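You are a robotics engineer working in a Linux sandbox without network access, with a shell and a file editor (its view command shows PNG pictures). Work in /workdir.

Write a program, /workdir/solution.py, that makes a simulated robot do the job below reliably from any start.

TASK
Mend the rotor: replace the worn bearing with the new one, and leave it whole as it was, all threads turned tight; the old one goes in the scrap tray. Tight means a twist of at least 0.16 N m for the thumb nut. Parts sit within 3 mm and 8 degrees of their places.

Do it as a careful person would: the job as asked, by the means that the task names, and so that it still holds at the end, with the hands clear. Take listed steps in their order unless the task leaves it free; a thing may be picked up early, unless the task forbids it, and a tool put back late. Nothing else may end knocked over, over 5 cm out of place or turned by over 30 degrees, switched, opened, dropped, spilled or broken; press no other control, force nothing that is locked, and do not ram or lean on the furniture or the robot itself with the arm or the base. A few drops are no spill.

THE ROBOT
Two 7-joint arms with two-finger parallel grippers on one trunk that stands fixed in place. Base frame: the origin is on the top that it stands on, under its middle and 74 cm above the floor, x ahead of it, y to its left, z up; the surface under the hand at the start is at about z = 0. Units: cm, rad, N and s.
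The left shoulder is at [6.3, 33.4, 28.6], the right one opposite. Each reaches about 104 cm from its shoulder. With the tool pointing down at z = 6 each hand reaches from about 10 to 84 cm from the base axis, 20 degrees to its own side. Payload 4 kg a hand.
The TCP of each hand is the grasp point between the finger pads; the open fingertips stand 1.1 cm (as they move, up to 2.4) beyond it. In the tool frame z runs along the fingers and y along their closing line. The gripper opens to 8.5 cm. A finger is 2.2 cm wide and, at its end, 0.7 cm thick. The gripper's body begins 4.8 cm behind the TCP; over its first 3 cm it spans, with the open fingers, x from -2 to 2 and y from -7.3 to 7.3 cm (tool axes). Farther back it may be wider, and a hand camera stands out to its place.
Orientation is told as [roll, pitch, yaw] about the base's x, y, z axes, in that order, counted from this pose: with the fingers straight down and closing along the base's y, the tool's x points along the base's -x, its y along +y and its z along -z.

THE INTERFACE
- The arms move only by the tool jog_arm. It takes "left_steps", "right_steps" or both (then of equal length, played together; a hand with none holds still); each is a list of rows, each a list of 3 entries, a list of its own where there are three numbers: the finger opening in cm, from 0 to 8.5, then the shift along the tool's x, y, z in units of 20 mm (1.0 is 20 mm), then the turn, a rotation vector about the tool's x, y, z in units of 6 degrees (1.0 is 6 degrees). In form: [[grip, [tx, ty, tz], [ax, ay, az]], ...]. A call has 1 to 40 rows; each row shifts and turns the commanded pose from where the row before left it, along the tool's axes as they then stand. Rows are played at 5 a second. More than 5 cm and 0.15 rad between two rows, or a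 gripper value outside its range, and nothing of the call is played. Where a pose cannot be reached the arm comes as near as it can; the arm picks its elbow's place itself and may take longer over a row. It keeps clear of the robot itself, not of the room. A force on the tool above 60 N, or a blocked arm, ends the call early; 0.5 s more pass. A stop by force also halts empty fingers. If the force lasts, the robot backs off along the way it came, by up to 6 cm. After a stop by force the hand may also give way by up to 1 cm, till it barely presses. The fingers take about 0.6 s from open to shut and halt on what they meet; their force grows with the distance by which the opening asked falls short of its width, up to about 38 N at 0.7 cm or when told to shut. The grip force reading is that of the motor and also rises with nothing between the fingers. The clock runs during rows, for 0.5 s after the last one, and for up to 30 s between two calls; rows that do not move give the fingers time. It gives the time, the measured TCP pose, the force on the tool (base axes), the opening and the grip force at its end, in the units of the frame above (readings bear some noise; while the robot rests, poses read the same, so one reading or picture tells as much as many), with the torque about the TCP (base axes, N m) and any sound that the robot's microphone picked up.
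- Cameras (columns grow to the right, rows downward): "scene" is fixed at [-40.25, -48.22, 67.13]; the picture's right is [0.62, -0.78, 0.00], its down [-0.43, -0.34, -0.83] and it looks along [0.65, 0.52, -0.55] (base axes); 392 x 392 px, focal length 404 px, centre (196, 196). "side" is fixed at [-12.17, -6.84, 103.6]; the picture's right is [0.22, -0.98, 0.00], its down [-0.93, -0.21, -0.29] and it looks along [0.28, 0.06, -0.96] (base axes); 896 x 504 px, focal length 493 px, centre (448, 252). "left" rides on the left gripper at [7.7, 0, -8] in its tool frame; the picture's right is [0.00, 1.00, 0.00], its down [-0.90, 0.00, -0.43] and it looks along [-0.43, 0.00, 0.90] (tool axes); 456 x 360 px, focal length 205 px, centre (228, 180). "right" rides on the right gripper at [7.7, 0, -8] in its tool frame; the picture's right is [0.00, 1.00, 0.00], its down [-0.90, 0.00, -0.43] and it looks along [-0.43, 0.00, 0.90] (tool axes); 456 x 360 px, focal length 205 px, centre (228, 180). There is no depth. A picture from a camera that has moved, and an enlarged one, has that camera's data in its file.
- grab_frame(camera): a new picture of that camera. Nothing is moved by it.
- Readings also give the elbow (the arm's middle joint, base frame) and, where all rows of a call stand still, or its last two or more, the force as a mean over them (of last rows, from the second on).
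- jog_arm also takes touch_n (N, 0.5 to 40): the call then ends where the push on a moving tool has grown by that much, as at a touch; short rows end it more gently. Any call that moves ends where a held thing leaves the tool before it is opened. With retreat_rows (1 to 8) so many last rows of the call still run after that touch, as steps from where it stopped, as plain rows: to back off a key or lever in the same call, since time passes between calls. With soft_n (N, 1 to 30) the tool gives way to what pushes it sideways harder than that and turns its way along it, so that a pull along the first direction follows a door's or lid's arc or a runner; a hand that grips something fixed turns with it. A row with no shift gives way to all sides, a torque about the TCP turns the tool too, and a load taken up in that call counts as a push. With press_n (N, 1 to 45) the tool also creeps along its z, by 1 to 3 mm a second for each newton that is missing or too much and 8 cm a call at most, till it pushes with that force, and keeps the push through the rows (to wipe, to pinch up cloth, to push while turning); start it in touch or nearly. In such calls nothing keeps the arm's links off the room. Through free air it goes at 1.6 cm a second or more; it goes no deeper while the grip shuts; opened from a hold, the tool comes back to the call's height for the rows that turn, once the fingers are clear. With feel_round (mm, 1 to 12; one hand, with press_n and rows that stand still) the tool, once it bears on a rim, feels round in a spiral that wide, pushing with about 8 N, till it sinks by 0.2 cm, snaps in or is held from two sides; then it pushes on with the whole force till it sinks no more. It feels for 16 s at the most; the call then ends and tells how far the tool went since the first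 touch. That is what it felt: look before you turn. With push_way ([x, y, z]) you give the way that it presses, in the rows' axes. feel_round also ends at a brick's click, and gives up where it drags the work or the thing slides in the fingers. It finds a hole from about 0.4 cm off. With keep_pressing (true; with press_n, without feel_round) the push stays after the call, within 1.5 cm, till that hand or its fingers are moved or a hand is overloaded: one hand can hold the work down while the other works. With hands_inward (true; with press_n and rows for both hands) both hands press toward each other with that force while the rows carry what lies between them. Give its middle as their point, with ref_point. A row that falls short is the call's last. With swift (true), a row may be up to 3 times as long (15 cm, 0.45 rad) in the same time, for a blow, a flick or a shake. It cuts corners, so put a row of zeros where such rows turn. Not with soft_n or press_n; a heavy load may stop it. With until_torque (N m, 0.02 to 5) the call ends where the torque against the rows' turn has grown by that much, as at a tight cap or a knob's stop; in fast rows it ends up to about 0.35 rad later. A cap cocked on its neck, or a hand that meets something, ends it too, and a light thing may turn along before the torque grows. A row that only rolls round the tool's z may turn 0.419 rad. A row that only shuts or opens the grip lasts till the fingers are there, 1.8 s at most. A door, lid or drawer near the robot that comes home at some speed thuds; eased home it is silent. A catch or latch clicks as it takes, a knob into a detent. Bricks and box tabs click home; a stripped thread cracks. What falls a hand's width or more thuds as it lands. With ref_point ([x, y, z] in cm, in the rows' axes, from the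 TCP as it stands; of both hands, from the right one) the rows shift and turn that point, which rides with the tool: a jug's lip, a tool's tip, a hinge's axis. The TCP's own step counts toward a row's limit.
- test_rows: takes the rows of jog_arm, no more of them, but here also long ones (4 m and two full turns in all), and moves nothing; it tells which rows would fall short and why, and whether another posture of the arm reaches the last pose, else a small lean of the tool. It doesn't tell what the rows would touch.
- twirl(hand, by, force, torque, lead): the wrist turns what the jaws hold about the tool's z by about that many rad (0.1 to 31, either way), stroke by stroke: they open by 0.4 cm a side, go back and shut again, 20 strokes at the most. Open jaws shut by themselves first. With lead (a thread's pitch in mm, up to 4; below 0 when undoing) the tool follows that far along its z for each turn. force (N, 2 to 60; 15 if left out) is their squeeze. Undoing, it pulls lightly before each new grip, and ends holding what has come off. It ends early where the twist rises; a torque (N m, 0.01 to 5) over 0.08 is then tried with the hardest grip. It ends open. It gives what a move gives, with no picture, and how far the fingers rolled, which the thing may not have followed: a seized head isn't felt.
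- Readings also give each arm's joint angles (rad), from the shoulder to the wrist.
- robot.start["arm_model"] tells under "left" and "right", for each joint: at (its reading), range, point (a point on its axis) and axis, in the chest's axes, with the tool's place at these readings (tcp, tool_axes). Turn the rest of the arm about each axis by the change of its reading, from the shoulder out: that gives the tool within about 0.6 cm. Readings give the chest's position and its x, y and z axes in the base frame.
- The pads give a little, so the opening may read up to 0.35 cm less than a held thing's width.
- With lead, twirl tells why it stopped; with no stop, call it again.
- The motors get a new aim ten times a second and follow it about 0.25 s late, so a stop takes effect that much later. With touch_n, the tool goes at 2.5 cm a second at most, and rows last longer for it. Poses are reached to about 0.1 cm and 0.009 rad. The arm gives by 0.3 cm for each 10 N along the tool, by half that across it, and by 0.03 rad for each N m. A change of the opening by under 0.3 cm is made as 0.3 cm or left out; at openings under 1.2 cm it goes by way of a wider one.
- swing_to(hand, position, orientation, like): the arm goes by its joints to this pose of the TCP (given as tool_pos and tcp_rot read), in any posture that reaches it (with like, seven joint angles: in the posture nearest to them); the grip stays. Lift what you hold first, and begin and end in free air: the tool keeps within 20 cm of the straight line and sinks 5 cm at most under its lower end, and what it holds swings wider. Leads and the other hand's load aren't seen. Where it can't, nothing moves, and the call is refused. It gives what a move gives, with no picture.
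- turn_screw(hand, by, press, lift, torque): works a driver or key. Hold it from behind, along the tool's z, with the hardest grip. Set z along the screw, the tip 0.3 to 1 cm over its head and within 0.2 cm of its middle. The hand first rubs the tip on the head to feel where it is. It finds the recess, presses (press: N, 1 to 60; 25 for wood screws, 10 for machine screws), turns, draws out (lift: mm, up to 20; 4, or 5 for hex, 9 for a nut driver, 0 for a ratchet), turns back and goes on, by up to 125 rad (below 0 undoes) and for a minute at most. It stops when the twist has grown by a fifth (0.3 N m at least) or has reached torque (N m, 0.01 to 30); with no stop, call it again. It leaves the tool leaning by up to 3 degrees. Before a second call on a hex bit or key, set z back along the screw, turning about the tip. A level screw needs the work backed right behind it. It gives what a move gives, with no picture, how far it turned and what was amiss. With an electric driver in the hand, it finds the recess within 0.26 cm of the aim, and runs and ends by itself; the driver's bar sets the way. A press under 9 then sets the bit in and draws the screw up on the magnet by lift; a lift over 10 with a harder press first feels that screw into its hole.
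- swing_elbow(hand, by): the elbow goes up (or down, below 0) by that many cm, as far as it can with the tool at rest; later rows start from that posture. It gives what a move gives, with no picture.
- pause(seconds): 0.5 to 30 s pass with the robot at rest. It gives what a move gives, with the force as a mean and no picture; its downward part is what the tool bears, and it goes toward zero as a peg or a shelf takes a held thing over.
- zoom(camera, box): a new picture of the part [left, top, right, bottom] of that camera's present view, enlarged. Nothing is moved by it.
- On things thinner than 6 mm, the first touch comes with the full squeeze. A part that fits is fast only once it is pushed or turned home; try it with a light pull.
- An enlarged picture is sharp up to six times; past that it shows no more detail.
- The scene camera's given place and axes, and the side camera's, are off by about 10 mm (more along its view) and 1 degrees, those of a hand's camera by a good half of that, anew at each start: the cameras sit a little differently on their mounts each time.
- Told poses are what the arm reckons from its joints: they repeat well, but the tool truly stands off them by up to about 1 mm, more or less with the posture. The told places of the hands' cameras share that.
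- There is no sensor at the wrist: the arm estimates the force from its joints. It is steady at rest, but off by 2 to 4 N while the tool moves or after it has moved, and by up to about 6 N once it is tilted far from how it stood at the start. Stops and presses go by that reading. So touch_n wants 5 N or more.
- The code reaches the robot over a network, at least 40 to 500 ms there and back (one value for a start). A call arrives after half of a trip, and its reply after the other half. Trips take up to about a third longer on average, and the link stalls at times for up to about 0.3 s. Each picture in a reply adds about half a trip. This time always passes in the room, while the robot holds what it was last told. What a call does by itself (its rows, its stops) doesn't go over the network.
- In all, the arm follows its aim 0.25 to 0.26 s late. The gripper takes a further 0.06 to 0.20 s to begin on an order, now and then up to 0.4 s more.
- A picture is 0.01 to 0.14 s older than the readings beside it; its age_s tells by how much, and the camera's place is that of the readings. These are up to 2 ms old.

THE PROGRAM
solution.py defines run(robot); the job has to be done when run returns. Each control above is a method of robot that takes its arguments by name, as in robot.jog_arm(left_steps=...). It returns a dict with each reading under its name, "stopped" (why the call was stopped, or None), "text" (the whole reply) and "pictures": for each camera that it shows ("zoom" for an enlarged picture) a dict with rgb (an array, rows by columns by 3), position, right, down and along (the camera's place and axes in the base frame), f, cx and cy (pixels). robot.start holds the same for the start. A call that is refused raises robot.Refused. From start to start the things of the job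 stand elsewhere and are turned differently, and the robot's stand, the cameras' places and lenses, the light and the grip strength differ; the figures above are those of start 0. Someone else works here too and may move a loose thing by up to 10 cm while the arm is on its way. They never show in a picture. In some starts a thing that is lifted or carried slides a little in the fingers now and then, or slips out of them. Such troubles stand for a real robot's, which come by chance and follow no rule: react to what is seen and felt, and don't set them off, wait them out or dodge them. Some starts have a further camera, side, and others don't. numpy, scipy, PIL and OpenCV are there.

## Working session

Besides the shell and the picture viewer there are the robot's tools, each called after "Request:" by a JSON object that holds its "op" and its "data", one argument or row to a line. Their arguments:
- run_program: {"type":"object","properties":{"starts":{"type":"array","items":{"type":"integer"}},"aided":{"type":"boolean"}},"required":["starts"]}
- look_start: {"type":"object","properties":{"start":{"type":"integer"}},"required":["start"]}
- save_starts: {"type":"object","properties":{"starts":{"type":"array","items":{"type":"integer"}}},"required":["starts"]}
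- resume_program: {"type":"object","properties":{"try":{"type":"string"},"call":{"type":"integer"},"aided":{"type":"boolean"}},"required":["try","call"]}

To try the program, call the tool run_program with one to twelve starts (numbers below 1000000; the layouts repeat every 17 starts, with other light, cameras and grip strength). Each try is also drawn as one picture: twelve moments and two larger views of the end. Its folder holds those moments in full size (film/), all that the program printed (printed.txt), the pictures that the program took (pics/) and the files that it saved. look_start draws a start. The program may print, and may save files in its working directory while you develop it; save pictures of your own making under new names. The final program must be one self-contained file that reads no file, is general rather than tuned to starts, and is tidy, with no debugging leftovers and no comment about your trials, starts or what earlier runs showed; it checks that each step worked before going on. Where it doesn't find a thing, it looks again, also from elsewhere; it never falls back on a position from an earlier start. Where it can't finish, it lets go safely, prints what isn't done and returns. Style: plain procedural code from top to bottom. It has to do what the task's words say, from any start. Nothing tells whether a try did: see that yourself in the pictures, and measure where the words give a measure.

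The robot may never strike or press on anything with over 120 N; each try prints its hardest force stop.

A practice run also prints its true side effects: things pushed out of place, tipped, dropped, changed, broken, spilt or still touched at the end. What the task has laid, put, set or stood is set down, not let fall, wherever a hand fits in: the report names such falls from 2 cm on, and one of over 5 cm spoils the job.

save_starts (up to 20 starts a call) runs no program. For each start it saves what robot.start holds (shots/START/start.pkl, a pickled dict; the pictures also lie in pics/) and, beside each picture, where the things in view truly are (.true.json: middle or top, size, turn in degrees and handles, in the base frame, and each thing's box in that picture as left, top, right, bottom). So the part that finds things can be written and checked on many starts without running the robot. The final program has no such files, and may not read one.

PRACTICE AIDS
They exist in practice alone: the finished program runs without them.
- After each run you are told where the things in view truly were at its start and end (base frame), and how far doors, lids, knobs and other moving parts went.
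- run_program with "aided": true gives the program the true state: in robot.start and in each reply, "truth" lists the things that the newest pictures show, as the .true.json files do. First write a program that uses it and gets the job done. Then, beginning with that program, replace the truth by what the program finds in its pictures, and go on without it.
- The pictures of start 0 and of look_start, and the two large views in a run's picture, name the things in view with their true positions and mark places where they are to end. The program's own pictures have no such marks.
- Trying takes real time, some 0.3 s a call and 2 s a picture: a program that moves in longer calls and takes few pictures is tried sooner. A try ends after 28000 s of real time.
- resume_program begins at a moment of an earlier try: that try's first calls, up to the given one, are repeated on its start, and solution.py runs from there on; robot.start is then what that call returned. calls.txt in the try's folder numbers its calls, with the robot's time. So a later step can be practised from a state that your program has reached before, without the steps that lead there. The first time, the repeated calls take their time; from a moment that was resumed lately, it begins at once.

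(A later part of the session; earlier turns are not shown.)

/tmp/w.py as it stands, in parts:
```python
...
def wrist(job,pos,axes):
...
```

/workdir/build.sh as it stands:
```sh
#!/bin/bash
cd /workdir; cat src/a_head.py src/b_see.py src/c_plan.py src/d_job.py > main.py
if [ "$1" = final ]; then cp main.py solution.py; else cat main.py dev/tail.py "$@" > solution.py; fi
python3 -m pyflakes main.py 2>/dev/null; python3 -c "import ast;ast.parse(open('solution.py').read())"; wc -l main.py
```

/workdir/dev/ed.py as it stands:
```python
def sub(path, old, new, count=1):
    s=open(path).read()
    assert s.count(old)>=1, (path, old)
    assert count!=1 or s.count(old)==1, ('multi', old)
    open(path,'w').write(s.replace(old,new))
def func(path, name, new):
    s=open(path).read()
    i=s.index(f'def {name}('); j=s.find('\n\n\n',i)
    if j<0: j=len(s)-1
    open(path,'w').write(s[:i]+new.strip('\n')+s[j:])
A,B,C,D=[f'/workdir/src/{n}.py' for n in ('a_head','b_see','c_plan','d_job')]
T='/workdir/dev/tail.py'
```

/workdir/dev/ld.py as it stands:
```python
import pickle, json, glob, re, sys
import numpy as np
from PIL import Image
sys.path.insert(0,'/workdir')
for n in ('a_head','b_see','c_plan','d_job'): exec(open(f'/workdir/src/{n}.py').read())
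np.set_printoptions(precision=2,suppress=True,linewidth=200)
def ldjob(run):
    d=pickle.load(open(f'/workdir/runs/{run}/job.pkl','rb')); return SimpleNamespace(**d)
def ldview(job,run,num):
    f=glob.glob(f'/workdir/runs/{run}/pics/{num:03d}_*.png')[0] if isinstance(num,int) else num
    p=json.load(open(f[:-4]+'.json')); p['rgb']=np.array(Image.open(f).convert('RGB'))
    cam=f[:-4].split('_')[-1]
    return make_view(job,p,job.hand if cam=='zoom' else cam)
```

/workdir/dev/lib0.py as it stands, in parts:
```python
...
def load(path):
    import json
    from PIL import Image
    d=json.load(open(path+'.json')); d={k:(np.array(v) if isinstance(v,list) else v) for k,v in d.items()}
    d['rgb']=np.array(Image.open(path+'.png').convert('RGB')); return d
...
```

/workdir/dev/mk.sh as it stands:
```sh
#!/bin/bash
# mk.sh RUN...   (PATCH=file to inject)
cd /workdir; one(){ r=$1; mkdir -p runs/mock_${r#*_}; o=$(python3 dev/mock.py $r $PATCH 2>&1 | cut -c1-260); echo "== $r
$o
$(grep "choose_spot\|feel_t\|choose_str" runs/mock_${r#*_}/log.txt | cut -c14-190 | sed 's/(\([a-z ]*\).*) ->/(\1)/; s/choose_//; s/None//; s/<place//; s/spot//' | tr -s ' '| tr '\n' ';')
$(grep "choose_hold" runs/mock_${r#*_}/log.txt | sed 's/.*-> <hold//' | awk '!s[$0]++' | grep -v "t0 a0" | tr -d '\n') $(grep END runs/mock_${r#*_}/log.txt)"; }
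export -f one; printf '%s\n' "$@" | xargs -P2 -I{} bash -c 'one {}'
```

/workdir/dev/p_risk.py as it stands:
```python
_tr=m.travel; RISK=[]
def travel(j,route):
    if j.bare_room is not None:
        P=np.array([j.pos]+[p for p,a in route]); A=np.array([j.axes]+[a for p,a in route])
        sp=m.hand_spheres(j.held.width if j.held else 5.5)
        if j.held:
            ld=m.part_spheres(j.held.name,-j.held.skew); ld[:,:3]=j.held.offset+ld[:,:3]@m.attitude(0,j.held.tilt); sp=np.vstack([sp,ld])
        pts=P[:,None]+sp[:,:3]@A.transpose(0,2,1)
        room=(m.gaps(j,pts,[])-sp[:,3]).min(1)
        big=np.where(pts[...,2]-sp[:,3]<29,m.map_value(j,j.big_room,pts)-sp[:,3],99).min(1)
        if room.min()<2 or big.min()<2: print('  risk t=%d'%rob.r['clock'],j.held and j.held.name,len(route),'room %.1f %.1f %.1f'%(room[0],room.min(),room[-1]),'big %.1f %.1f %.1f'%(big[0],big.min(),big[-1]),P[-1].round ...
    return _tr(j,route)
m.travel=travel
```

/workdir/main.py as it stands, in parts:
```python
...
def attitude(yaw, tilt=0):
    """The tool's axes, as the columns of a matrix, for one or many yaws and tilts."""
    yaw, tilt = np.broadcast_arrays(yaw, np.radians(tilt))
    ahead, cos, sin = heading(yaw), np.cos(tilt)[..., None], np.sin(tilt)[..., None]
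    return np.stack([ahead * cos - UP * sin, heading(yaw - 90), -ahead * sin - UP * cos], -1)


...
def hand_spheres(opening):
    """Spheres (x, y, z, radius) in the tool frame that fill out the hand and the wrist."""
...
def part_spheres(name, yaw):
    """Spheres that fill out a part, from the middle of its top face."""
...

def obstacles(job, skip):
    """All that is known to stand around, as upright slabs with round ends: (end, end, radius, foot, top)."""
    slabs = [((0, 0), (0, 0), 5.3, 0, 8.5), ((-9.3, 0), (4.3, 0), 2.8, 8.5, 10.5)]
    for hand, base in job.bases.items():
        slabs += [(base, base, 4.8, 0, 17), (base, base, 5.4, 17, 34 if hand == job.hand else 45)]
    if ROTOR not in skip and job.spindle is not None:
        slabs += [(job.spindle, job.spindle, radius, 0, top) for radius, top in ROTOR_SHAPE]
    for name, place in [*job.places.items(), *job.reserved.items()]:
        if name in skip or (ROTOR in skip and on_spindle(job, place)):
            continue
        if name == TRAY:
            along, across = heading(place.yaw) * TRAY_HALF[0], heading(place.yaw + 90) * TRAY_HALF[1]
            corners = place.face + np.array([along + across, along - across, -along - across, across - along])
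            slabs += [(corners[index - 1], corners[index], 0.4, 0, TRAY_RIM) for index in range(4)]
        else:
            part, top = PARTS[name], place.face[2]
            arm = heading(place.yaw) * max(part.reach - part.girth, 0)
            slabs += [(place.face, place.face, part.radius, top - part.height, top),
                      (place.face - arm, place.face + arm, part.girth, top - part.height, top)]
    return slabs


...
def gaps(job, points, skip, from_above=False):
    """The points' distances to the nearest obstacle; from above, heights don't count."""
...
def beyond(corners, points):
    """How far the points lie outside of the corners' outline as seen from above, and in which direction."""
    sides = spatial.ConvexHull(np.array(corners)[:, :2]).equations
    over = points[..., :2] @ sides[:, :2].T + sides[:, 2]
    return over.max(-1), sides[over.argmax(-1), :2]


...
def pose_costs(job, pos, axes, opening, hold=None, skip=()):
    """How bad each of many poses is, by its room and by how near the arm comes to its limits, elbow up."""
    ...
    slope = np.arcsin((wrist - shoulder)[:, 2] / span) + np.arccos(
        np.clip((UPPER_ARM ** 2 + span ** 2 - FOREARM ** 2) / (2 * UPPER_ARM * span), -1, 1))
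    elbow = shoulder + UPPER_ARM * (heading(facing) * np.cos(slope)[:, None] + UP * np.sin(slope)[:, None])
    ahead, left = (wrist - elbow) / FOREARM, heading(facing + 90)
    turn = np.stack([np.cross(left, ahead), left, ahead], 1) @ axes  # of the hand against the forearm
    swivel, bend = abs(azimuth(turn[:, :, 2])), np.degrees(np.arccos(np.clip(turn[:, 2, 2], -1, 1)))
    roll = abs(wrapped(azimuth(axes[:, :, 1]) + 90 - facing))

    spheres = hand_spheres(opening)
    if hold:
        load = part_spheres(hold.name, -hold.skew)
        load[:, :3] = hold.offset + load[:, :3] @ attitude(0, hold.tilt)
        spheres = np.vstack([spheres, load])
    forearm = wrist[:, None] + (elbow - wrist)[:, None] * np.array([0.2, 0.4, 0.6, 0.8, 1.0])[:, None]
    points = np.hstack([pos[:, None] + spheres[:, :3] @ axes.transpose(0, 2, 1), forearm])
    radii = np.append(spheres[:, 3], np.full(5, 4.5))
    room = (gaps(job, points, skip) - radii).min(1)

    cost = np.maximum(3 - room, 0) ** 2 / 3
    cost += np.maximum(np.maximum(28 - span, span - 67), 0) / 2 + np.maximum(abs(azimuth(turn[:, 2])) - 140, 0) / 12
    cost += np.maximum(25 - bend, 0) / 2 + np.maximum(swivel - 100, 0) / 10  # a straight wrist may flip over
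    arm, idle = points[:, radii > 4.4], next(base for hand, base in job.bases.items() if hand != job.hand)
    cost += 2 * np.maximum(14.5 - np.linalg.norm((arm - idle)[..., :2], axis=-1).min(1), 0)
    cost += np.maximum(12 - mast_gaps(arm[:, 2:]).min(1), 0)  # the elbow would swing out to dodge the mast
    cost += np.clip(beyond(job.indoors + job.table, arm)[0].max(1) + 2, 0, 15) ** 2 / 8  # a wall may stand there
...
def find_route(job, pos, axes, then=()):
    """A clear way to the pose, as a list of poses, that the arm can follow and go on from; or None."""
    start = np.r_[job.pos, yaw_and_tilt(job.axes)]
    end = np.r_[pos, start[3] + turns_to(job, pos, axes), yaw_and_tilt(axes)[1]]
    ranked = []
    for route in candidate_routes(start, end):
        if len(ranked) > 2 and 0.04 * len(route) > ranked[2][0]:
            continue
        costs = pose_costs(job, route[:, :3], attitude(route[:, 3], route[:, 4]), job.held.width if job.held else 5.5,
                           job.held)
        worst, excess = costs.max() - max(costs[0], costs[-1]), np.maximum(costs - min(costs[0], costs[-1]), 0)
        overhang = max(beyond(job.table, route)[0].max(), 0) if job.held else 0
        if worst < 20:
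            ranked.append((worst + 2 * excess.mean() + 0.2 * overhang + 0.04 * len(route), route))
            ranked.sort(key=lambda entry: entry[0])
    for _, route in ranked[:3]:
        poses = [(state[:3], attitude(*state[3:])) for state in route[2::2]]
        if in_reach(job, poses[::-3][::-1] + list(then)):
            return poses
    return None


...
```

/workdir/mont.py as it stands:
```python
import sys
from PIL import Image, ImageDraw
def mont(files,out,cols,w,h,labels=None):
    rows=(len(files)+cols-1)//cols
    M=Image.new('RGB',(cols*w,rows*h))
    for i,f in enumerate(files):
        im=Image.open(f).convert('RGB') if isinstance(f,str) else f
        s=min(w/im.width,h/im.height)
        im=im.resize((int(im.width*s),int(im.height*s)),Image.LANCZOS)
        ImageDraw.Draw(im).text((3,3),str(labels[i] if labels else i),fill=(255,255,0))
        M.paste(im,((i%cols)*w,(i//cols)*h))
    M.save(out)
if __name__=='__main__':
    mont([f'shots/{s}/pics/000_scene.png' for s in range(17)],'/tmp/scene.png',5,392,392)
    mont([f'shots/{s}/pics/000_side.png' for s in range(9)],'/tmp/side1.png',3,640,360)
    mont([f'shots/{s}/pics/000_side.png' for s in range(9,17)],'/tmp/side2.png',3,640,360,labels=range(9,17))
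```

```bash
cd /workdir; export OMP_NUM_THREADS=1; cat dev/showmap.py; cat dev/spots.py; ls runs/025_start131 | head; ls -d runs/*start12 runs/*start63 runs/*start80 runs/*start97 runs/*start114 runs/*start131; time PATCH=/workdir/dev/p_risk.py dev/mk.sh 025_start131 025_start114
```

```text
import sys,pickle,glob; sys.path.insert(0,'/workdir')
from main import *
from mont import mont
from PIL import Image
def load(d):
    j=pickle.load(open(glob.glob(f'/workdir/runs/{d}')[0]+'/job.pkl','rb')); return SimpleNamespace(**j)
def draw(job):
    if len(sys.argv)<99: update_map(job)
    grid=level_grid(job.spindle,MAP_HALF,0.2)
    ims=np.array([sample(job,v,v.rgb,grid) for v in job.overviews[:3]]); 
    im=np.nan_to_num(np.nanmedian(np.where(ims.sum(-1,keepdims=True)>0,ims,np.nan),0)).clip(0,255)*1.3
    im=im.clip(0,255).astype(np.uint8).copy()
    bare=map_value(job,job.bare_room,grid)>0; big=map_value(job,job.big_room,grid)<0
    im[bare,1]=np.minimum(im[bare,1].astype(int)+40,255); im[big,0]=np.minimum(im[big,0].astype(int)+80,255)
    px=lambda p:(int((p[0]-job.spindle[0]+MAP_HALF)/0.2),int((p[1]-job.spindle[1]+MAP_HALF)/0.2))
    for a,b,r,f,t in obstacles(job,[]):
        cv2.line(im,px(a),px(b),(0,200,255),1)
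        for e in (a,b): cv2.circle(im,px(e),int(r/0.2),(0,200,255),1)
    if len(job.table)>3:
        h=cv2.convexHull(np.array([px(p) for p in job.table])); cv2.polylines(im,[h],True,(255,255,0),1)
    t=job.truth.get('leaflet')
    if t: cv2.circle(im,px(t['centre']),4,(255,0,255),-1)
    return Image.fromarray(im[::-1])
if __name__=='__main__':
    import warnings; warnings.simplefilter('ignore')
    mont([draw(load(d)) for d in sys.argv[1:]],'/tmp/a.png',3,600,600,labels=sys.argv[1:])
"""cost maps of the spots: spots.py mock_start12 ..."""
exec(open('/workdir/dev/ld.py').read())
from mont import mont
ims=[];labs=[]
for r in sys.argv[1:]:
    job=SimpleNamespace(**pickle.load(open(f'/workdir/runs/{r}/plan.pkl','rb')))
    allspots=dict(job.spots)
    for name in (WASH,RINSE,RING):
        job.spots={n:p for n,p in allspots.items() if list(allspots).index(n)<list(allspots).index(name)} if name!=RING else {n:allspots[n] for n in (WASH,RINSE)}
        faces,yaws,costs=rate_spots(job,name,[job.holds[name]])
        im=np.zeros((500,500,3),np.uint8)
        px=lambda p:(int((p[0]-job.spindle[0]+50)/0.2),int((50-(p[1]-job.spindle[1]))/0.2))
        for i in np.argsort(-costs):
            c=costs[i]; col=(70,0,0) if c>=50 else tuple(int(v) for v in cv2.applyColorMap(np.uint8([[min(c,25)*10]]),cv2.COLORMAP_JET)[0,0,::-1])
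            x,y=px(faces[i]); cv2.rectangle(im,(x-4,y-4),(x+4,y+4),col,-1)
        for a,b,rr,f,t in obstacles(supposing(job,reserved=allspots),[]):
            cv2.line(im,px(a),px(b),(255,255,255),1)
            for e in (a,b): cv2.circle(im,px(e),int(rr/0.2),(255,255,255),1)
        for P,col in ((job.table,(255,255,0)),(job.table+job.indoors,(255,0,255))):
            cv2.polylines(im,[cv2.convexHull(np.array([px(p) for p in P]))],True,col,1)
        ims.append(Image.fromarray(im)); labs.append(f'{r} {name} {job.hand} min {costs.min():.1f}')
mont(ims,'/tmp/a.png',3,500,500,labels=labs)
calls.txt
film
film.png
job.pkl
log.txt
pics
printed.txt
solution.py
runs/010_start12
runs/012_start12
runs/013_start12
runs/014_start12
runs/015_start12
runs/016_start12
runs/017_start63
runs/019_start80
runs/023_start80
runs/024_start97
runs/025_start114
runs/025_start131
runs/mock_start12
runs/mock_start131
runs/mock_start97
== 025_start114
  risk t=24 None 18 room 3.8 2.0 2.0 big 17.1 10.2 15.6 [ 3. 18. 20.]
  risk t=31 None 4 room 2.0 0.5 0.5 big 15.6 12.9 18.9 [ 1. 21. 20.]
  risk t=33 None 8 room 0.5 0.5 3.4 big 18.9 12.6 16.7 [ 3. 18. 20.]
  risk t=42 None 9 room 3.4 2.5 5.7 big 16.7 1.2 6.0 [ 6. -8. 24.]
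  risk t=45 None 21 room 5.7 1.2 11.3 big 6.0 3.6 3.6 [26. 22. 24.]
  risk t=183 rinse arm 37 room 2.0 0.3 2.8 big 16.6 -2.4 13.0 [19. 34. 20.]
  risk t=202 None 8 room 2.0 2.0 4.2 big 16.8 6.6 11.9 [ 3. 18. 20.]
  risk t=214 slide ring 9 room 1.6 1.6 2.5 big 11.9 2.0 25.2 [-7. 26. 20.]
  risk t=245 None 4 room 6.5 4.3 4.6 big 1.2 1.2 15.2 [ 1. 15. 20.]
  risk t=258 wash arm 5 room 1.7 1.7 9.6 big 15.9 4.1 4.1 [20. 14. 20.]
  risk t=284 worn bearing 14 room 1.5 1.5 11.4 big 12.3 5.8 5.8 [25. 21. 24.]
  risk t=302 None 17 room 7.1 1.5 3.5 big 9.3 3.1 5.6 [ 3. -8. 20.]
  risk t=312 new bearing 11 room 3.5 1.3 1.3 big 6.1 -0.6 15.6 [15. 26. 20.]
  risk t=323 None 22 room 1.3 1.3 2.6 big 15.6 8.1 11.8 [16. 26. 20.]
  risk t=338 new bearing 4 room 2.6 1.5 1.5 big 11.8 11.8 12.3 [ 4. 18. 20.]
  risk t=363 wash arm 5 room 9.6 1.7 1.7 big 4.1 4.1 15.9 [ 1. 15. 20.]
  risk t=375 None 4 room 4.6 4.6 6.8 big 15.2 1.1 1.1 [ 9.  4. 20.]
  risk t=402 slide ring 11 room 2.6 1.0 1.6 big 29.5 4.9 15.7 [ 3. 18. 20.]
  risk t=416 None 26 room 2.9 2.0 2.0 big 15.7 3.7 16.8 [19. 34. 20.]
  risk t=431 rinse arm 37 room 2.8 0.3 2.0 big 13.0 -2.4 16.6 [ 3. 18. 20.]
The rotor is mended and the worn bearing lies in the scrap tray.
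{'out': ((2.8), 42, [[6.0, -35.0], [7.0, -8.0]]), 'swings': 14, 'flip': (0), 'limit': 0, 'stray': 11, 'swdev': (1.5), 'rej': 2, 'n': 1814, 'room': ((0.3), 431), 'mast': ((9.3), 23)}
 strokes() <hold thumb nut t0 a0 s0> [ 92.95 252.95]; () True [23.4 15.81 2.6 ] 30.0>; () True [19.4 33.81 2. ] 120.0>; () True [17.4 19.81 1.7 ] 0.0>; feel_table() ; feel_table() True ; () True [-6.6 25.81 0.8 ] 0.0>; feel_table() ; () True [9.4 3.81 2. ] 0.0>; () True [15.4 25.81 1.2 ] 0.0>;
 wash arm t0 a3.8 s0>  worn bearing t-30 a0 s0>  new bearing t-30 a0 s0>   499.4 #446  END real 24 cpu 24
== 025_start131
  risk t=24 None 18 room 3.7 1.9 1.9 big 17.0 10.1 15.4 [ 3. 18. 20.]
  risk t=31 None 4 room 1.9 0.4 0.4 big 15.4 12.6 18.9 [ 1. 21. 20.]
  risk t=33 None 8 room 0.4 0.4 3.4 big 18.9 12.3 16.3 [ 3. 18. 20.]
  risk t=42 None 9 room 3.4 2.5 5.7 big 16.3 1.1 6.0 [ 7. -8. 24.]
  risk t=45 None 20 room 5.7 1.3 15.1 big 6.0 2.9 3.3 [29. 21. 24.]
  risk t=182 rinse arm 37 room 2.0 0.3 2.9 big 16.5 -2.4 13.0 [19. 34. 20.]
  risk t=214 slide ring 9 room 1.6 1.6 2.5 big 11.7 2.0 25.0 [-7. 26. 20.]
  risk t=244 None 4 room 6.5 4.3 4.6 big 1.0 1.0 14.6 [ 1. 15. 20.]
  risk t=257 wash arm 5 room 1.7 1.7 9.7 big 15.6 4.0 4.0 [20. 14. 20.]
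  risk t=284 worn bearing 14 room 1.5 1.5 11.5 big 12.2 5.8 5.8 [25. 21. 24.]
  risk t=301 None 17 room 7.1 1.6 3.5 big 9.3 2.9 5.6 [ 4. -8. 20.]
  risk t=312 new bearing 11 room 3.5 1.3 1.3 big 6.1 -0.9 15.6 [15. 26. 20.]
  risk t=323 None 22 room 1.2 1.2 2.6 big 15.6 8.0 11.8 [16. 26. 20.]
  risk t=337 new bearing 4 room 2.6 1.5 1.5 big 11.8 11.8 12.2 [ 4. 18. 20.]
  risk t=363 wash arm 5 room 9.7 1.7 1.7 big 4.0 4.0 15.6 [ 1. 15. 20.]
  risk t=375 None 4 room 4.6 4.3 6.5 big 14.6 1.0 1.0 [ 9.  4. 20.]
  risk t=402 slide ring 11 room 2.5 1.0 1.6 big 29.2 4.8 15.6 [ 3. 18. 20.]
  risk t=430 rinse arm 37 room 2.9 0.3 2.0 big 13.0 -2.4 16.5 [ 3. 18. 20.]
The rotor is mended and the worn bearing lies in the scrap tray.
{'out': ((2.7), 44, [[6.0, -35.0], [7.0, -8.0]]), 'swings': 14, 'flip': (0), 'limit': 0, 'stray': 11, 'swdev': (1.5), 'rej': 2, 'n': 1814, 'room': ((0.3), 192), 'mast': ((9.3), 23)}
 strokes() <hold thumb nut t0 a0 s0> [ 92.9 252.9]; () True [23.44 15.84 2.6 ] 30.0>; () True [19.44 33.84 2. ] 120.0>; () True [17.44 19.84 1.7 ] 0.0>; feel_table() ; feel_table() True ; () True [-6.56 25.84 0.8 ] 0.0>; feel_table() ; () True [9.44 3.84 2. ] 0.0>; () True [15.44 25.84 1.2 ] 0.0>;
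 wash arm t0 a3.8 s0>  worn bearing t-30 a0 s0>  new bearing t-30 a0 s0>   498.9 #445  END real 28 cpu 28
real	0m28.225s
user	0m51.911s
sys	0m0.553s
```

```bash
cd /workdir; export OMP_NUM_THREADS=1; python3 dev/spots.py mock_start131; cp /tmp/a.png /tmp/b.png; python3 dev/showmap.py 025_start131; python3 -c "
from PIL import Image
a=Image.open('/tmp/a.png').crop((0,0,600,620)); b=Image.open('/tmp/b.png')
c=Image.new('RGB',(1500,1150)); c.paste(b,(0,0)); c.paste(a,(0,530)); 
import glob
f=sorted(glob.glob('/workdir/runs/025_start131/film/*'))
print(f)
im=Image.open(f[5]); print(im.size); im.thumbnail((880,600)); c.paste(im,(610,530))
c.save('/tmp/a.png')"
```

```text
['/workdir/runs/025_start131/film/00_0s.png', '/workdir/runs/025_start131/film/01_37s.png', '/workdir/runs/025_start131/film/02_73s.png', '/workdir/runs/025_start131/film/03_120s.png', '/workdir/runs/025_start131/film/04_175s.png', '/workdir/runs/025_start131/film/05_247s.png', '/workdir/runs/025_start131/film/06_345s.png', '/workdir/runs/025_start131/film/07_478s.png', '/workdir/runs/025_start131/film/08_625s.png', '/workdir/runs/025_start131/film/09_772s.png', '/workdir/runs/025_start131/film/10_903s.png', '/workdir/runs/025_start131/film/11_1043s.png']
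(640, 400)
```

View /tmp/a.png

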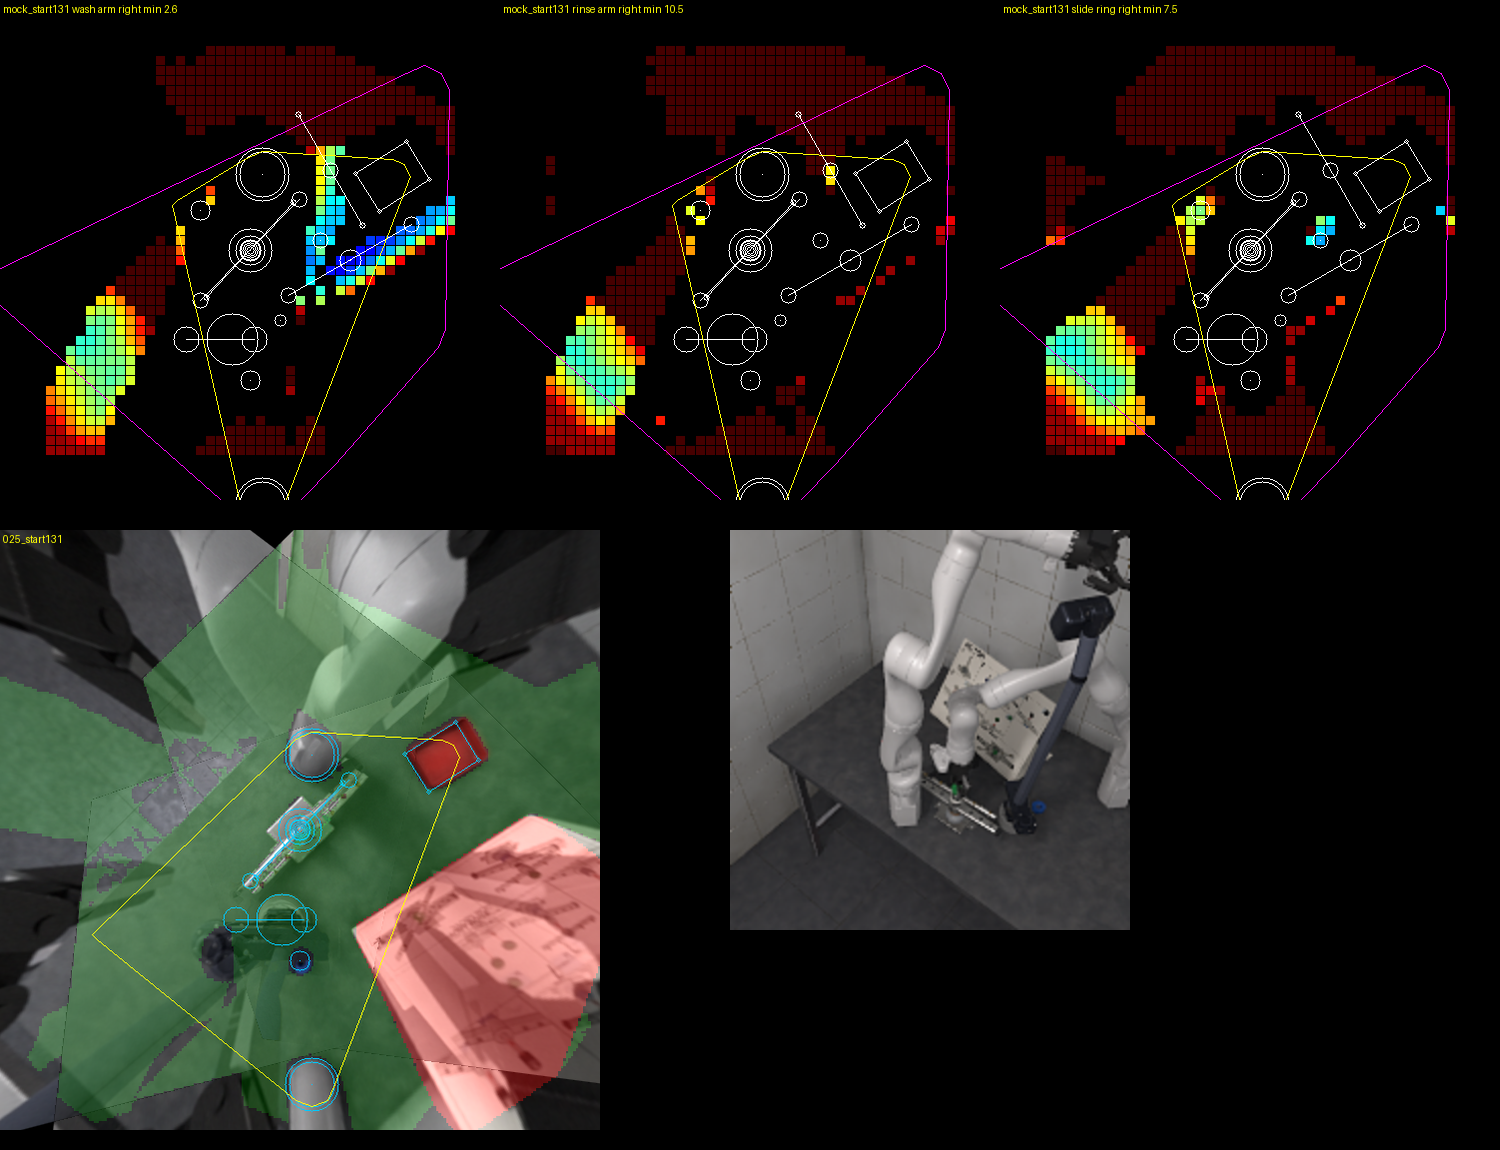

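```bash
cd /workdir; ls shots/12 shots/12/pics; python3 - <<'E'
import json,glob
for f in glob.glob('/workdir/shots/12/pics/*scene.true.json'):
    d=json.load(open(f))
    for t in (d if isinstance(d,list) else d.get('things',d)): print(t)
E
```

```text
shots/12:
pics
start.pkl

shots/12/pics:
000_left.json
000_left.png
000_left.true.json
000_right.json
000_right.png
000_right.true.json
000_scene.json
000_scene.png
000_scene.true.json
000_side.json
000_side.png
000_side.true.json
{'name': 'new bearing', 'centre': [3.5, -8.3, 0.6], 'size': [4.2, 4.2, 1.2], 'yaw': 48.0, 'tilt': 0, 'foot_top_z': [0.0, 1.2], 'box': [305, 292, 326, 312]}
{'name': 'wash arm', 'centre': [3.4, 17.8, 6.0], 'size': [31.6, 4.8, 2.6], 'yaw': -135.0, 'tilt': 0, 'foot_top_z': [4.7, 7.3], 'box': [146, 228, 250, 331]}
{'name': 'spacer', 'centre': [3.4, 17.8, 8.3], 'size': [2.7, 2.7, 2.0], 'yaw': -135.0, 'tilt': 0, 'foot_top_z': [7.3, 9.3], 'box': [185, 268, 199, 274]}
{'name': 'slide ring', 'centre': [3.4, 17.8, 9.7], 'size': [4.0, 4.0, 0.8], 'yaw': -146.0, 'tilt': 0, 'foot_top_z': [9.3, 10.1], 'box': [182, 256, 202, 270]}
{'name': 'rinse arm', 'centre': [3.4, 17.8, 11.3], 'size': [27.0, 3.4, 2.5], 'yaw': -133.0, 'tilt': 0, 'foot_top_z': [10.1, 12.6], 'box': [151, 220, 243, 301]}
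{'name': 'thumb nut', 'centre': [3.4, 17.8, 13.1], 'size': [3.4, 3.4, 1.7], 'yaw': -135.0, 'tilt': 0, 'foot_top_z': [12.2, 13.9], 'box': [183, 240, 201, 256]}
{'name': 'worn bearing', 'centre': [3.4, 17.8, 4.1], 'size': [4.2, 4.2, 1.2], 'yaw': -135.0, 'tilt': 0, 'foot_top_z': [3.5, 4.7], 'box': [182, 282, 195, 289]}
{'name': 'scrap tray', 'top': [31.6, 32.6, 0.4], 'size': [11.4, 8.4], 'yaw': -149.0}
{'name': 'leaflet', 'centre': [36.5, 1.2, 13.3], 'size': [42.0, 19.3, 26.5], 'yaw': -147.0, 'tilt': 0, 'foot_top_z': [0.0, 26.5], 'box': [202, 81, 361, 258]}
{'name': 'scrap tray', 'centre': [31.6, 32.6, 1.3], 'size': [12.0, 9.0, 2.5], 'yaw': -149.0, 'tilt': 0, 'foot_top_z': [0.0, 2.5], 'box': [139, 183, 174, 221]}
```

```bash
cd /workdir; export OMP_NUM_THREADS=1; cp -r src dev/src_026pre
L="024_start102 024_start103 024_start104 024_start105 025_start106 025_start107 025_start108 025_start109 025_start110 025_start111 024_start95 024_start96 025_start131 025_start115 024_start99 024_start100 025_start118"
for r in $L; do ls runs/$r/job.pkl >/dev/null; done; echo $L > dev/layouts.txt
time dev/mk.sh $L > /tmp/mock_before.txt; grep "==\|'out'\|END\|Stopped" /tmp/mock_before.txt | sed "s/.*'swings'/'swings'/; s/.*  \([0-9.]* #[0-9]* *END\)/\1/" | paste - - - | cut -c1-230
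```

```text
== 024_start103	'swings': 7, 'flip': (0), 'limit': 0, 'stray': 8, 'swdev': (1.1), 'rej': 0, 'n': 1884, 'room': ((1.5), 296), 'mast': ((15.1), 23)}	466.8 #402  END real 15 cpu 15
== 024_start102	'swings': 11, 'flip': (0), 'limit': 0, 'stray': 15, 'swdev': (1.5), 'rej': 0, 'n': 1964, 'room': ((1.5), 299), 'mast': ((11.6), 47)}	493.8 #414  END real 16 cpu 16
== 024_start104	'swings': 11, 'flip': (0), 'limit': 0, 'stray': 10, 'swdev': (1.4), 'rej': 0, 'n': 1962, 'room': ((1.5), 305), 'mast': ((11.1), 47)}	493.6 #414  END real 17 cpu 17
== 025_start106	'swings': 10, 'flip': (0), 'limit': 0, 'stray': 9, 'swdev': (1.4), 'rej': 0, 'n': 1891, 'room': ((1.5), 286), 'mast': ((12.9), 49)}	474.4 #406  END real 14 cpu 14
== 024_start105	'swings': 39, 'flip': (20), 'limit': 0, 'stray': 12, 'swdev': (2.7), 'rej': 5, 'n': 1600, 'room': ((0.4), 24), 'mast': ((9.2), 454)}	568.2 #492  END real 38 cpu 38
== 025_start107	'swings': 6, 'flip': (0), 'limit': 0, 'stray': 11, 'swdev': (1.9), 'rej': 0, 'n': 1898, 'room': ((0.5), 322), 'mast': ((12.0), 421)}	468.4 #400  END real 18 cpu 18
== 025_start108	'swings': 9, 'flip': (0), 'limit': 0, 'stray': 9, 'swdev': (1.2), 'rej': 0, 'n': 2119, 'room': ((1.5), 366), 'mast': ((6.9), 433)}	540.1 #467  END real 17 cpu 17
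== 025_start109	'swings': 9, 'flip': (0), 'limit': 1, 'stray': 12, 'swdev': (0.9), 'rej': 0, 'n': 1904, 'room': ((1.5), 284), 'mast': ((14.9), 21)}	474.6 #405  END real 13 cpu 13
== 025_start110	'swings': 11, 'flip': (0), 'limit': 0, 'stray': 14, 'swdev': (1.3), 'rej': 0, 'n': 1936, 'room': ((1.5), 303), 'mast': ((11.5), 316)}	490.1 #421  END real 13 cpu 14
== 025_start111	'swings': 8, 'flip': (0), 'limit': 0, 'stray': 18, 'swdev': (1.1), 'rej': 0, 'n': 2086, 'room': ((1.5), 359), 'mast': ((14.8), 440)}	532.8 #469  END real 15 cpu 15
== 024_start95	'swings': 14, 'flip': (0), 'limit': 0, 'stray': 12, 'swdev': (1.2), 'rej': 0, 'n': 1979, 'room': ((1.5), 316), 'mast': ((9.8), 424)}	504.1 #424  END real 14 cpu 15
== 024_start96	'swings': 9, 'flip': (0), 'limit': 0, 'stray': 12, 'swdev': (1.3), 'rej': 0, 'n': 1852, 'room': ((1.5), 322), 'mast': ((11.1), 185)}	461.1 #399  END real 16 cpu 16
== 025_start115	'swings': 8, 'flip': (0), 'limit': 0, 'stray': 9, 'swdev': (1.0), 'rej': 0, 'n': 1940, 'room': ((1.5), 270), 'mast': ((11.6), 396)}	481.5 #405  END real 14 cpu 14
== 025_start131	'swings': 14, 'flip': (0), 'limit': 0, 'stray': 11, 'swdev': (1.5), 'rej': 2, 'n': 1814, 'room': ((0.3), 192), 'mast': ((9.3), 23)}	498.9 #445  END real 33 cpu 33
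== 024_start99	'swings': 7, 'flip': (0), 'limit': 0, 'stray': 8, 'swdev': (1.0), 'rej': 0, 'n': 1856, 'room': ((1.5), 274), 'mast': ((14.1), 289)}	458.7 #397  END real 17 cpu 17
== 024_start100	'swings': 10, 'flip': (0), 'limit': 1, 'stray': 13, 'swdev': (1.0), 'rej': 0, 'n': 1946, 'room': ((1.5), 307), 'mast': ((9.6), 275)}	500.5 #465  END real 22 cpu 22
== 025_start118	'swings': 8, 'flip': (0), 'limit': 0, 'stray': 15, 'swdev': (1.1), 'rej': 0, 'n': 2137, 'room': ((1.5), 381), 'mast': ((5.6), 463)}	548.7 #484  END real 21 cpu 21
real	2m45.229s
user	5m14.830s
sys	0m5.272s
```

```bash
cd /workdir; export OMP_NUM_THREADS=1; python3 - <<'E'
import sys; sys.path.insert(0,'/workdir/dev')
from ed import *
sub(C,'''def obstacles(job, skip):''','''def spheres_at(pos, axes, opening, hold):
    """The middles, for each of many poses, and the radii of spheres that fill out the hand and what it holds."""
    spheres = hand_spheres(opening)
    if hold:
        load = part_spheres(hold.name, -hold.skew)
        load[:, :3] = hold.offset + load[:, :3] @ attitude(0, hold.tilt)
        spheres = np.vstack([spheres, load])
    return pos[:, None] + spheres[:, :3] @ axes.transpose(0, 2, 1), spheres[:, 3]


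def obstacles(job, skip):''')
sub(C,'''    spheres = hand_spheres(opening)
    if hold:
        load = part_spheres(hold.name, -hold.skew)
        load[:, :3] = hold.offset + load[:, :3] @ attitude(0, hold.tilt)
        spheres = np.vstack([spheres, load])
    forearm = wrist[:, None] + (elbow - wrist)[:, None] * np.array([0.2, 0.4, 0.6, 0.8, 1.0])[:, None]
    points = np.hstack([pos[:, None] + spheres[:, :3] @ axes.transpose(0, 2, 1), forearm])
    radii = np.append(spheres[:, 3], np.full(5, 4.5))
''','''    points, radii = spheres_at(pos, axes, opening, hold)
    forearm = wrist[:, None] + (elbow - wrist)[:, None] * np.array([0.2, 0.4, 0.6, 0.8, 1.0])[:, None]
    points, radii = np.hstack([points, forearm]), np.append(radii, np.full(5, 4.5))
''')
sub(C,'''        costs = pose_costs(job, route[:, :3], attitude(route[:, 3], route[:, 4]), job.held.width if job.held else 5.5,
                           job.held)
        worst, excess = costs.max() - max(costs[0], costs[-1]), np.maximum(costs - min(costs[0], costs[-1]), 0)
        overhang = max(beyond(job.table, route)[0].max(), 0) if job.held else 0
        if worst < 20:
            ranked.append((worst + 2 * excess.mean() + 0.2 * overhang + 0.04 * len(route), route))
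            ranked.sort(key=lambda entry: entry[0])
''','''        sweep = route[:, :3], attitude(route[:, 3], route[:, 4]), job.held.width if job.held else 5.5, job.held
        costs = pose_costs(job, *sweep)
        worst, excess = costs.max() - max(costs[0], costs[-1]), np.maximum(costs - min(costs[0], costs[-1]), 0)
        if worst < 20:
            points, radii = spheres_at(*sweep)
            rooms = (gaps(job, points, []) - radii).min(1)
            squeeze = min(rooms[0], rooms[-1], 1.5) - min(rooms.min(), 1.5)
            overhang = max(beyond(job.table, route)[0].max(), 0) if job.held else 0
            ranked.append((worst + 2 * excess.mean() + 10 * squeeze + 0.2 * overhang + 0.04 * len(route), route))
            ranked.sort(key=lambda entry: entry[0])
''')
E
./build.sh; PATCH=/workdir/dev/p_risk.py dev/mk.sh 025_start131 025_start107
```

```text
1506 main.py
== 025_start107
  risk t=221 slide ring 4 room 1.6 1.6 9.8 big 12.9 6.7 6.7 [20.  3. 20.]
  risk t=250 None 9 room 9.9 4.6 5.0 big 3.0 1.1 11.1 [10. -9. 20.]
  risk t=262 wash arm 4 room 1.7 1.7 11.4 big 12.6 3.8 3.8 [ 23. -11.  20.]
  risk t=286 worn bearing 27 room 1.5 1.5 5.9 big 12.1 12.1 20.6 [12. 17. 24.]
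  risk t=308 None 15 room 11.4 4.9 5.4 big 9.6 -2.1 -2.1 [ 32. -21.  20.]
  risk t=318 new bearing 31 room 5.4 1.5 1.5 big -3.6 -3.6 12.1 [10. -5. 20.]
  risk t=353 wash arm 4 room 11.4 1.7 1.7 big 3.8 3.8 12.6 [10. -9. 20.]
  risk t=364 None 9 room 5.0 4.6 9.9 big 11.1 1.1 3.0 [ 28. -31.  20.]
  risk t=394 slide ring 4 room 9.8 1.6 1.6 big 6.7 6.7 13.2 [10. -5. 20.]
The rotor is mended and the worn bearing lies in the scrap tray.
{'out': ((4.6), 308, [[4.0, 37.0], [21.0, 16.0]]), 'swings': 8, 'flip': (0), 'limit': 0, 'stray': 11, 'swdev': (1.0), 'rej': 0, 'n': 1892, 'room': ((1.5), 281), 'mast': ((12.5), 429)}
 strokes() <hold thumb nut t0 a0 s0> [-194.24 25.76]; () True [23.82 -6.91 2.6 ] 75.0>; feel_table() True ; () True [ 23.82 -26.91 2. ] 255.0>; () True [ 1.82 -16.91 1.7 ] 0.0>; () True [19.82 3.09 0.8 ] 0.0>; feel_table() True ; () True [ 27.82 -30.91 2. ] 0.0>;
 wash arm t0 a-3.8 s180>  worn bearing t-30 a0 s0>  new bearing t-30 a0 s0>   470.2 #400  END real 21 cpu 22
== 025_start131
  risk t=24 None 18 room 3.7 1.9 1.9 big 17.0 10.1 15.4 [ 3. 18. 20.]
  risk t=31 None 4 room 1.9 0.4 0.4 big 15.4 12.6 18.9 [ 1. 21. 20.]
  risk t=33 None 8 room 0.4 0.4 3.4 big 18.9 12.3 16.3 [ 3. 18. 20.]
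  risk t=42 None 9 room 3.4 2.5 5.7 big 16.3 1.1 6.0 [ 7. -8. 24.]
  risk t=85 None 24 room 3.6 1.0 11.0 big 16.1 -1.7 39.5 [-28. -10.  28.]
  risk t=102 None 21 room 15.7 4.5 4.5 big 39.2 -2.1 16.0 [ 6. 16. 28.]
  risk t=115 None 25 room 3.6 3.6 22.9 big 16.1 -5.7 45.5 [-38.  -0.  20.]
  risk t=132 None 25 room 22.9 2.8 2.8 big 45.5 -5.7 15.6 [ 3. 18. 20.]
  risk t=248 rinse arm 43 room 2.0 2.0 2.9 big 16.5 -2.4 13.0 [19. 34. 20.]
  risk t=281 slide ring 9 room 1.6 1.6 2.5 big 11.7 2.0 25.0 [-7. 26. 20.]
  risk t=311 None 4 room 6.5 4.3 4.6 big 1.0 1.0 14.6 [ 1. 15. 20.]
  risk t=324 wash arm 5 room 1.7 1.7 9.7 big 15.6 4.0 4.0 [20. 14. 20.]
  risk t=351 worn bearing 14 room 1.5 1.5 11.5 big 12.2 5.8 5.8 [25. 21. 24.]
  risk t=368 None 17 room 7.1 1.6 3.5 big 9.3 2.9 5.6 [ 4. -8. 20.]
  risk t=399 new bearing 18 room 15.9 0.2 1.5 big 41.1 -3.4 19.8 [ 3. 18. 20.]
  risk t=428 wash arm 5 room 9.7 1.7 1.7 big 4.0 4.0 15.6 [ 1. 15. 20.]
  risk t=440 None 4 room 4.6 4.3 6.5 big 14.6 1.0 1.0 [ 9.  4. 20.]
  risk t=467 slide ring 9 room 2.5 1.6 1.6 big 29.2 13.3 15.6 [ 3. 18. 20.]
  risk t=495 rinse arm 43 room 2.9 2.0 2.0 big 13.0 -2.4 16.5 [ 3. 18. 20.]
The rotor is mended and the worn bearing lies in the scrap tray.
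{'out': ((14.4), 131, [[-14.0, -24.0], [-38.0, -16.0]]), 'swings': 21, 'flip': (0), 'limit': 0, 'stray': 12, 'swdev': (1.5), 'rej': 2, 'n': 1983, 'room': ((-0.1), 399), 'mast': ((2.3), 402)}
 strokes() <hold thumb nut t0 a0 s0> [ 92.9 252.9]; () True [23.44 15.84 2.6 ] 30.0>; () True [19.44 33.84 2. ] 120.0>; () True [17.44 19.84 1.7 ] 0.0>; feel_table() ; feel_table() True ; () True [-6.56 25.84 0.8 ] 0.0>; feel_table() ; feel_table() True ; feel_table() True ; () True [9.44 3.84 2. ] 0.0>; () True [-28.56 1.84 1.2 ] 0.0>;
 wash arm t0 a3.8 s0>  worn bearing t-30 a0 s0>  new bearing t-30 a0 s0>   563.2 #499  END real 72 cpu 72
```

```bash
cd /workdir; python3 - <<'E'
import json,glob,pickle,numpy as np
np.set_printoptions(precision=1,suppress=True,linewidth=220)
def rot(a): a=np.radians(a); return np.array([[np.cos(a),-np.sin(a)],[np.sin(a),np.cos(a)]])
rows=[]
for n in range(17):
    T={}
    for m in (n,n+17,n+34):
      for f in glob.glob(f'/workdir/shots/{m}/pics/*.true.json'):
        for t in json.load(open(f)):
            if 'centre' in t: T.setdefault(t['name'],t)
    st=pickle.load(open(f'/workdir/shots/{n}/start.pkl','rb'))
    S=np.array(T['wash arm']['centre'][:2]); L=T.get('leaflet')
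    print(n,'S',S,'wy',T['wash arm']['yaw'],'ry',T['rinse arm']['yaw'],'new',np.array(T['new bearing']['centre'][:2]),'tray',np.array(T['scrap tray']['centre'][:2]),T['scrap tray']['yaw'],'leaf',L and (np.array(L['centre'][:2]),L['yaw'],L['size']), sorted(set(T)-{'wash arm','rinse arm','new bearing','scrap tray','leaflet','spacer','slide ring','thumb nut','worn bearing'}))
    print('    scene',np.array(st['pictures']['scene']['position']),'side',np.array(st['pictures']['side']['position']) if 'side' in st['pictures'] else None,'L',np.array(st['left_tool_pos']),'R',np.array(st['right_tool_pos']),'bases',np.array(st['arm_model']['left']['point'][0]),np.array(st['arm_model']['right']['point'][0]),np.array(st['chest position']))
E
```

```text
Traceback (most recent call last):
  File "<stdin>", line 12, in <module>
KeyError: 'wash arm'
```

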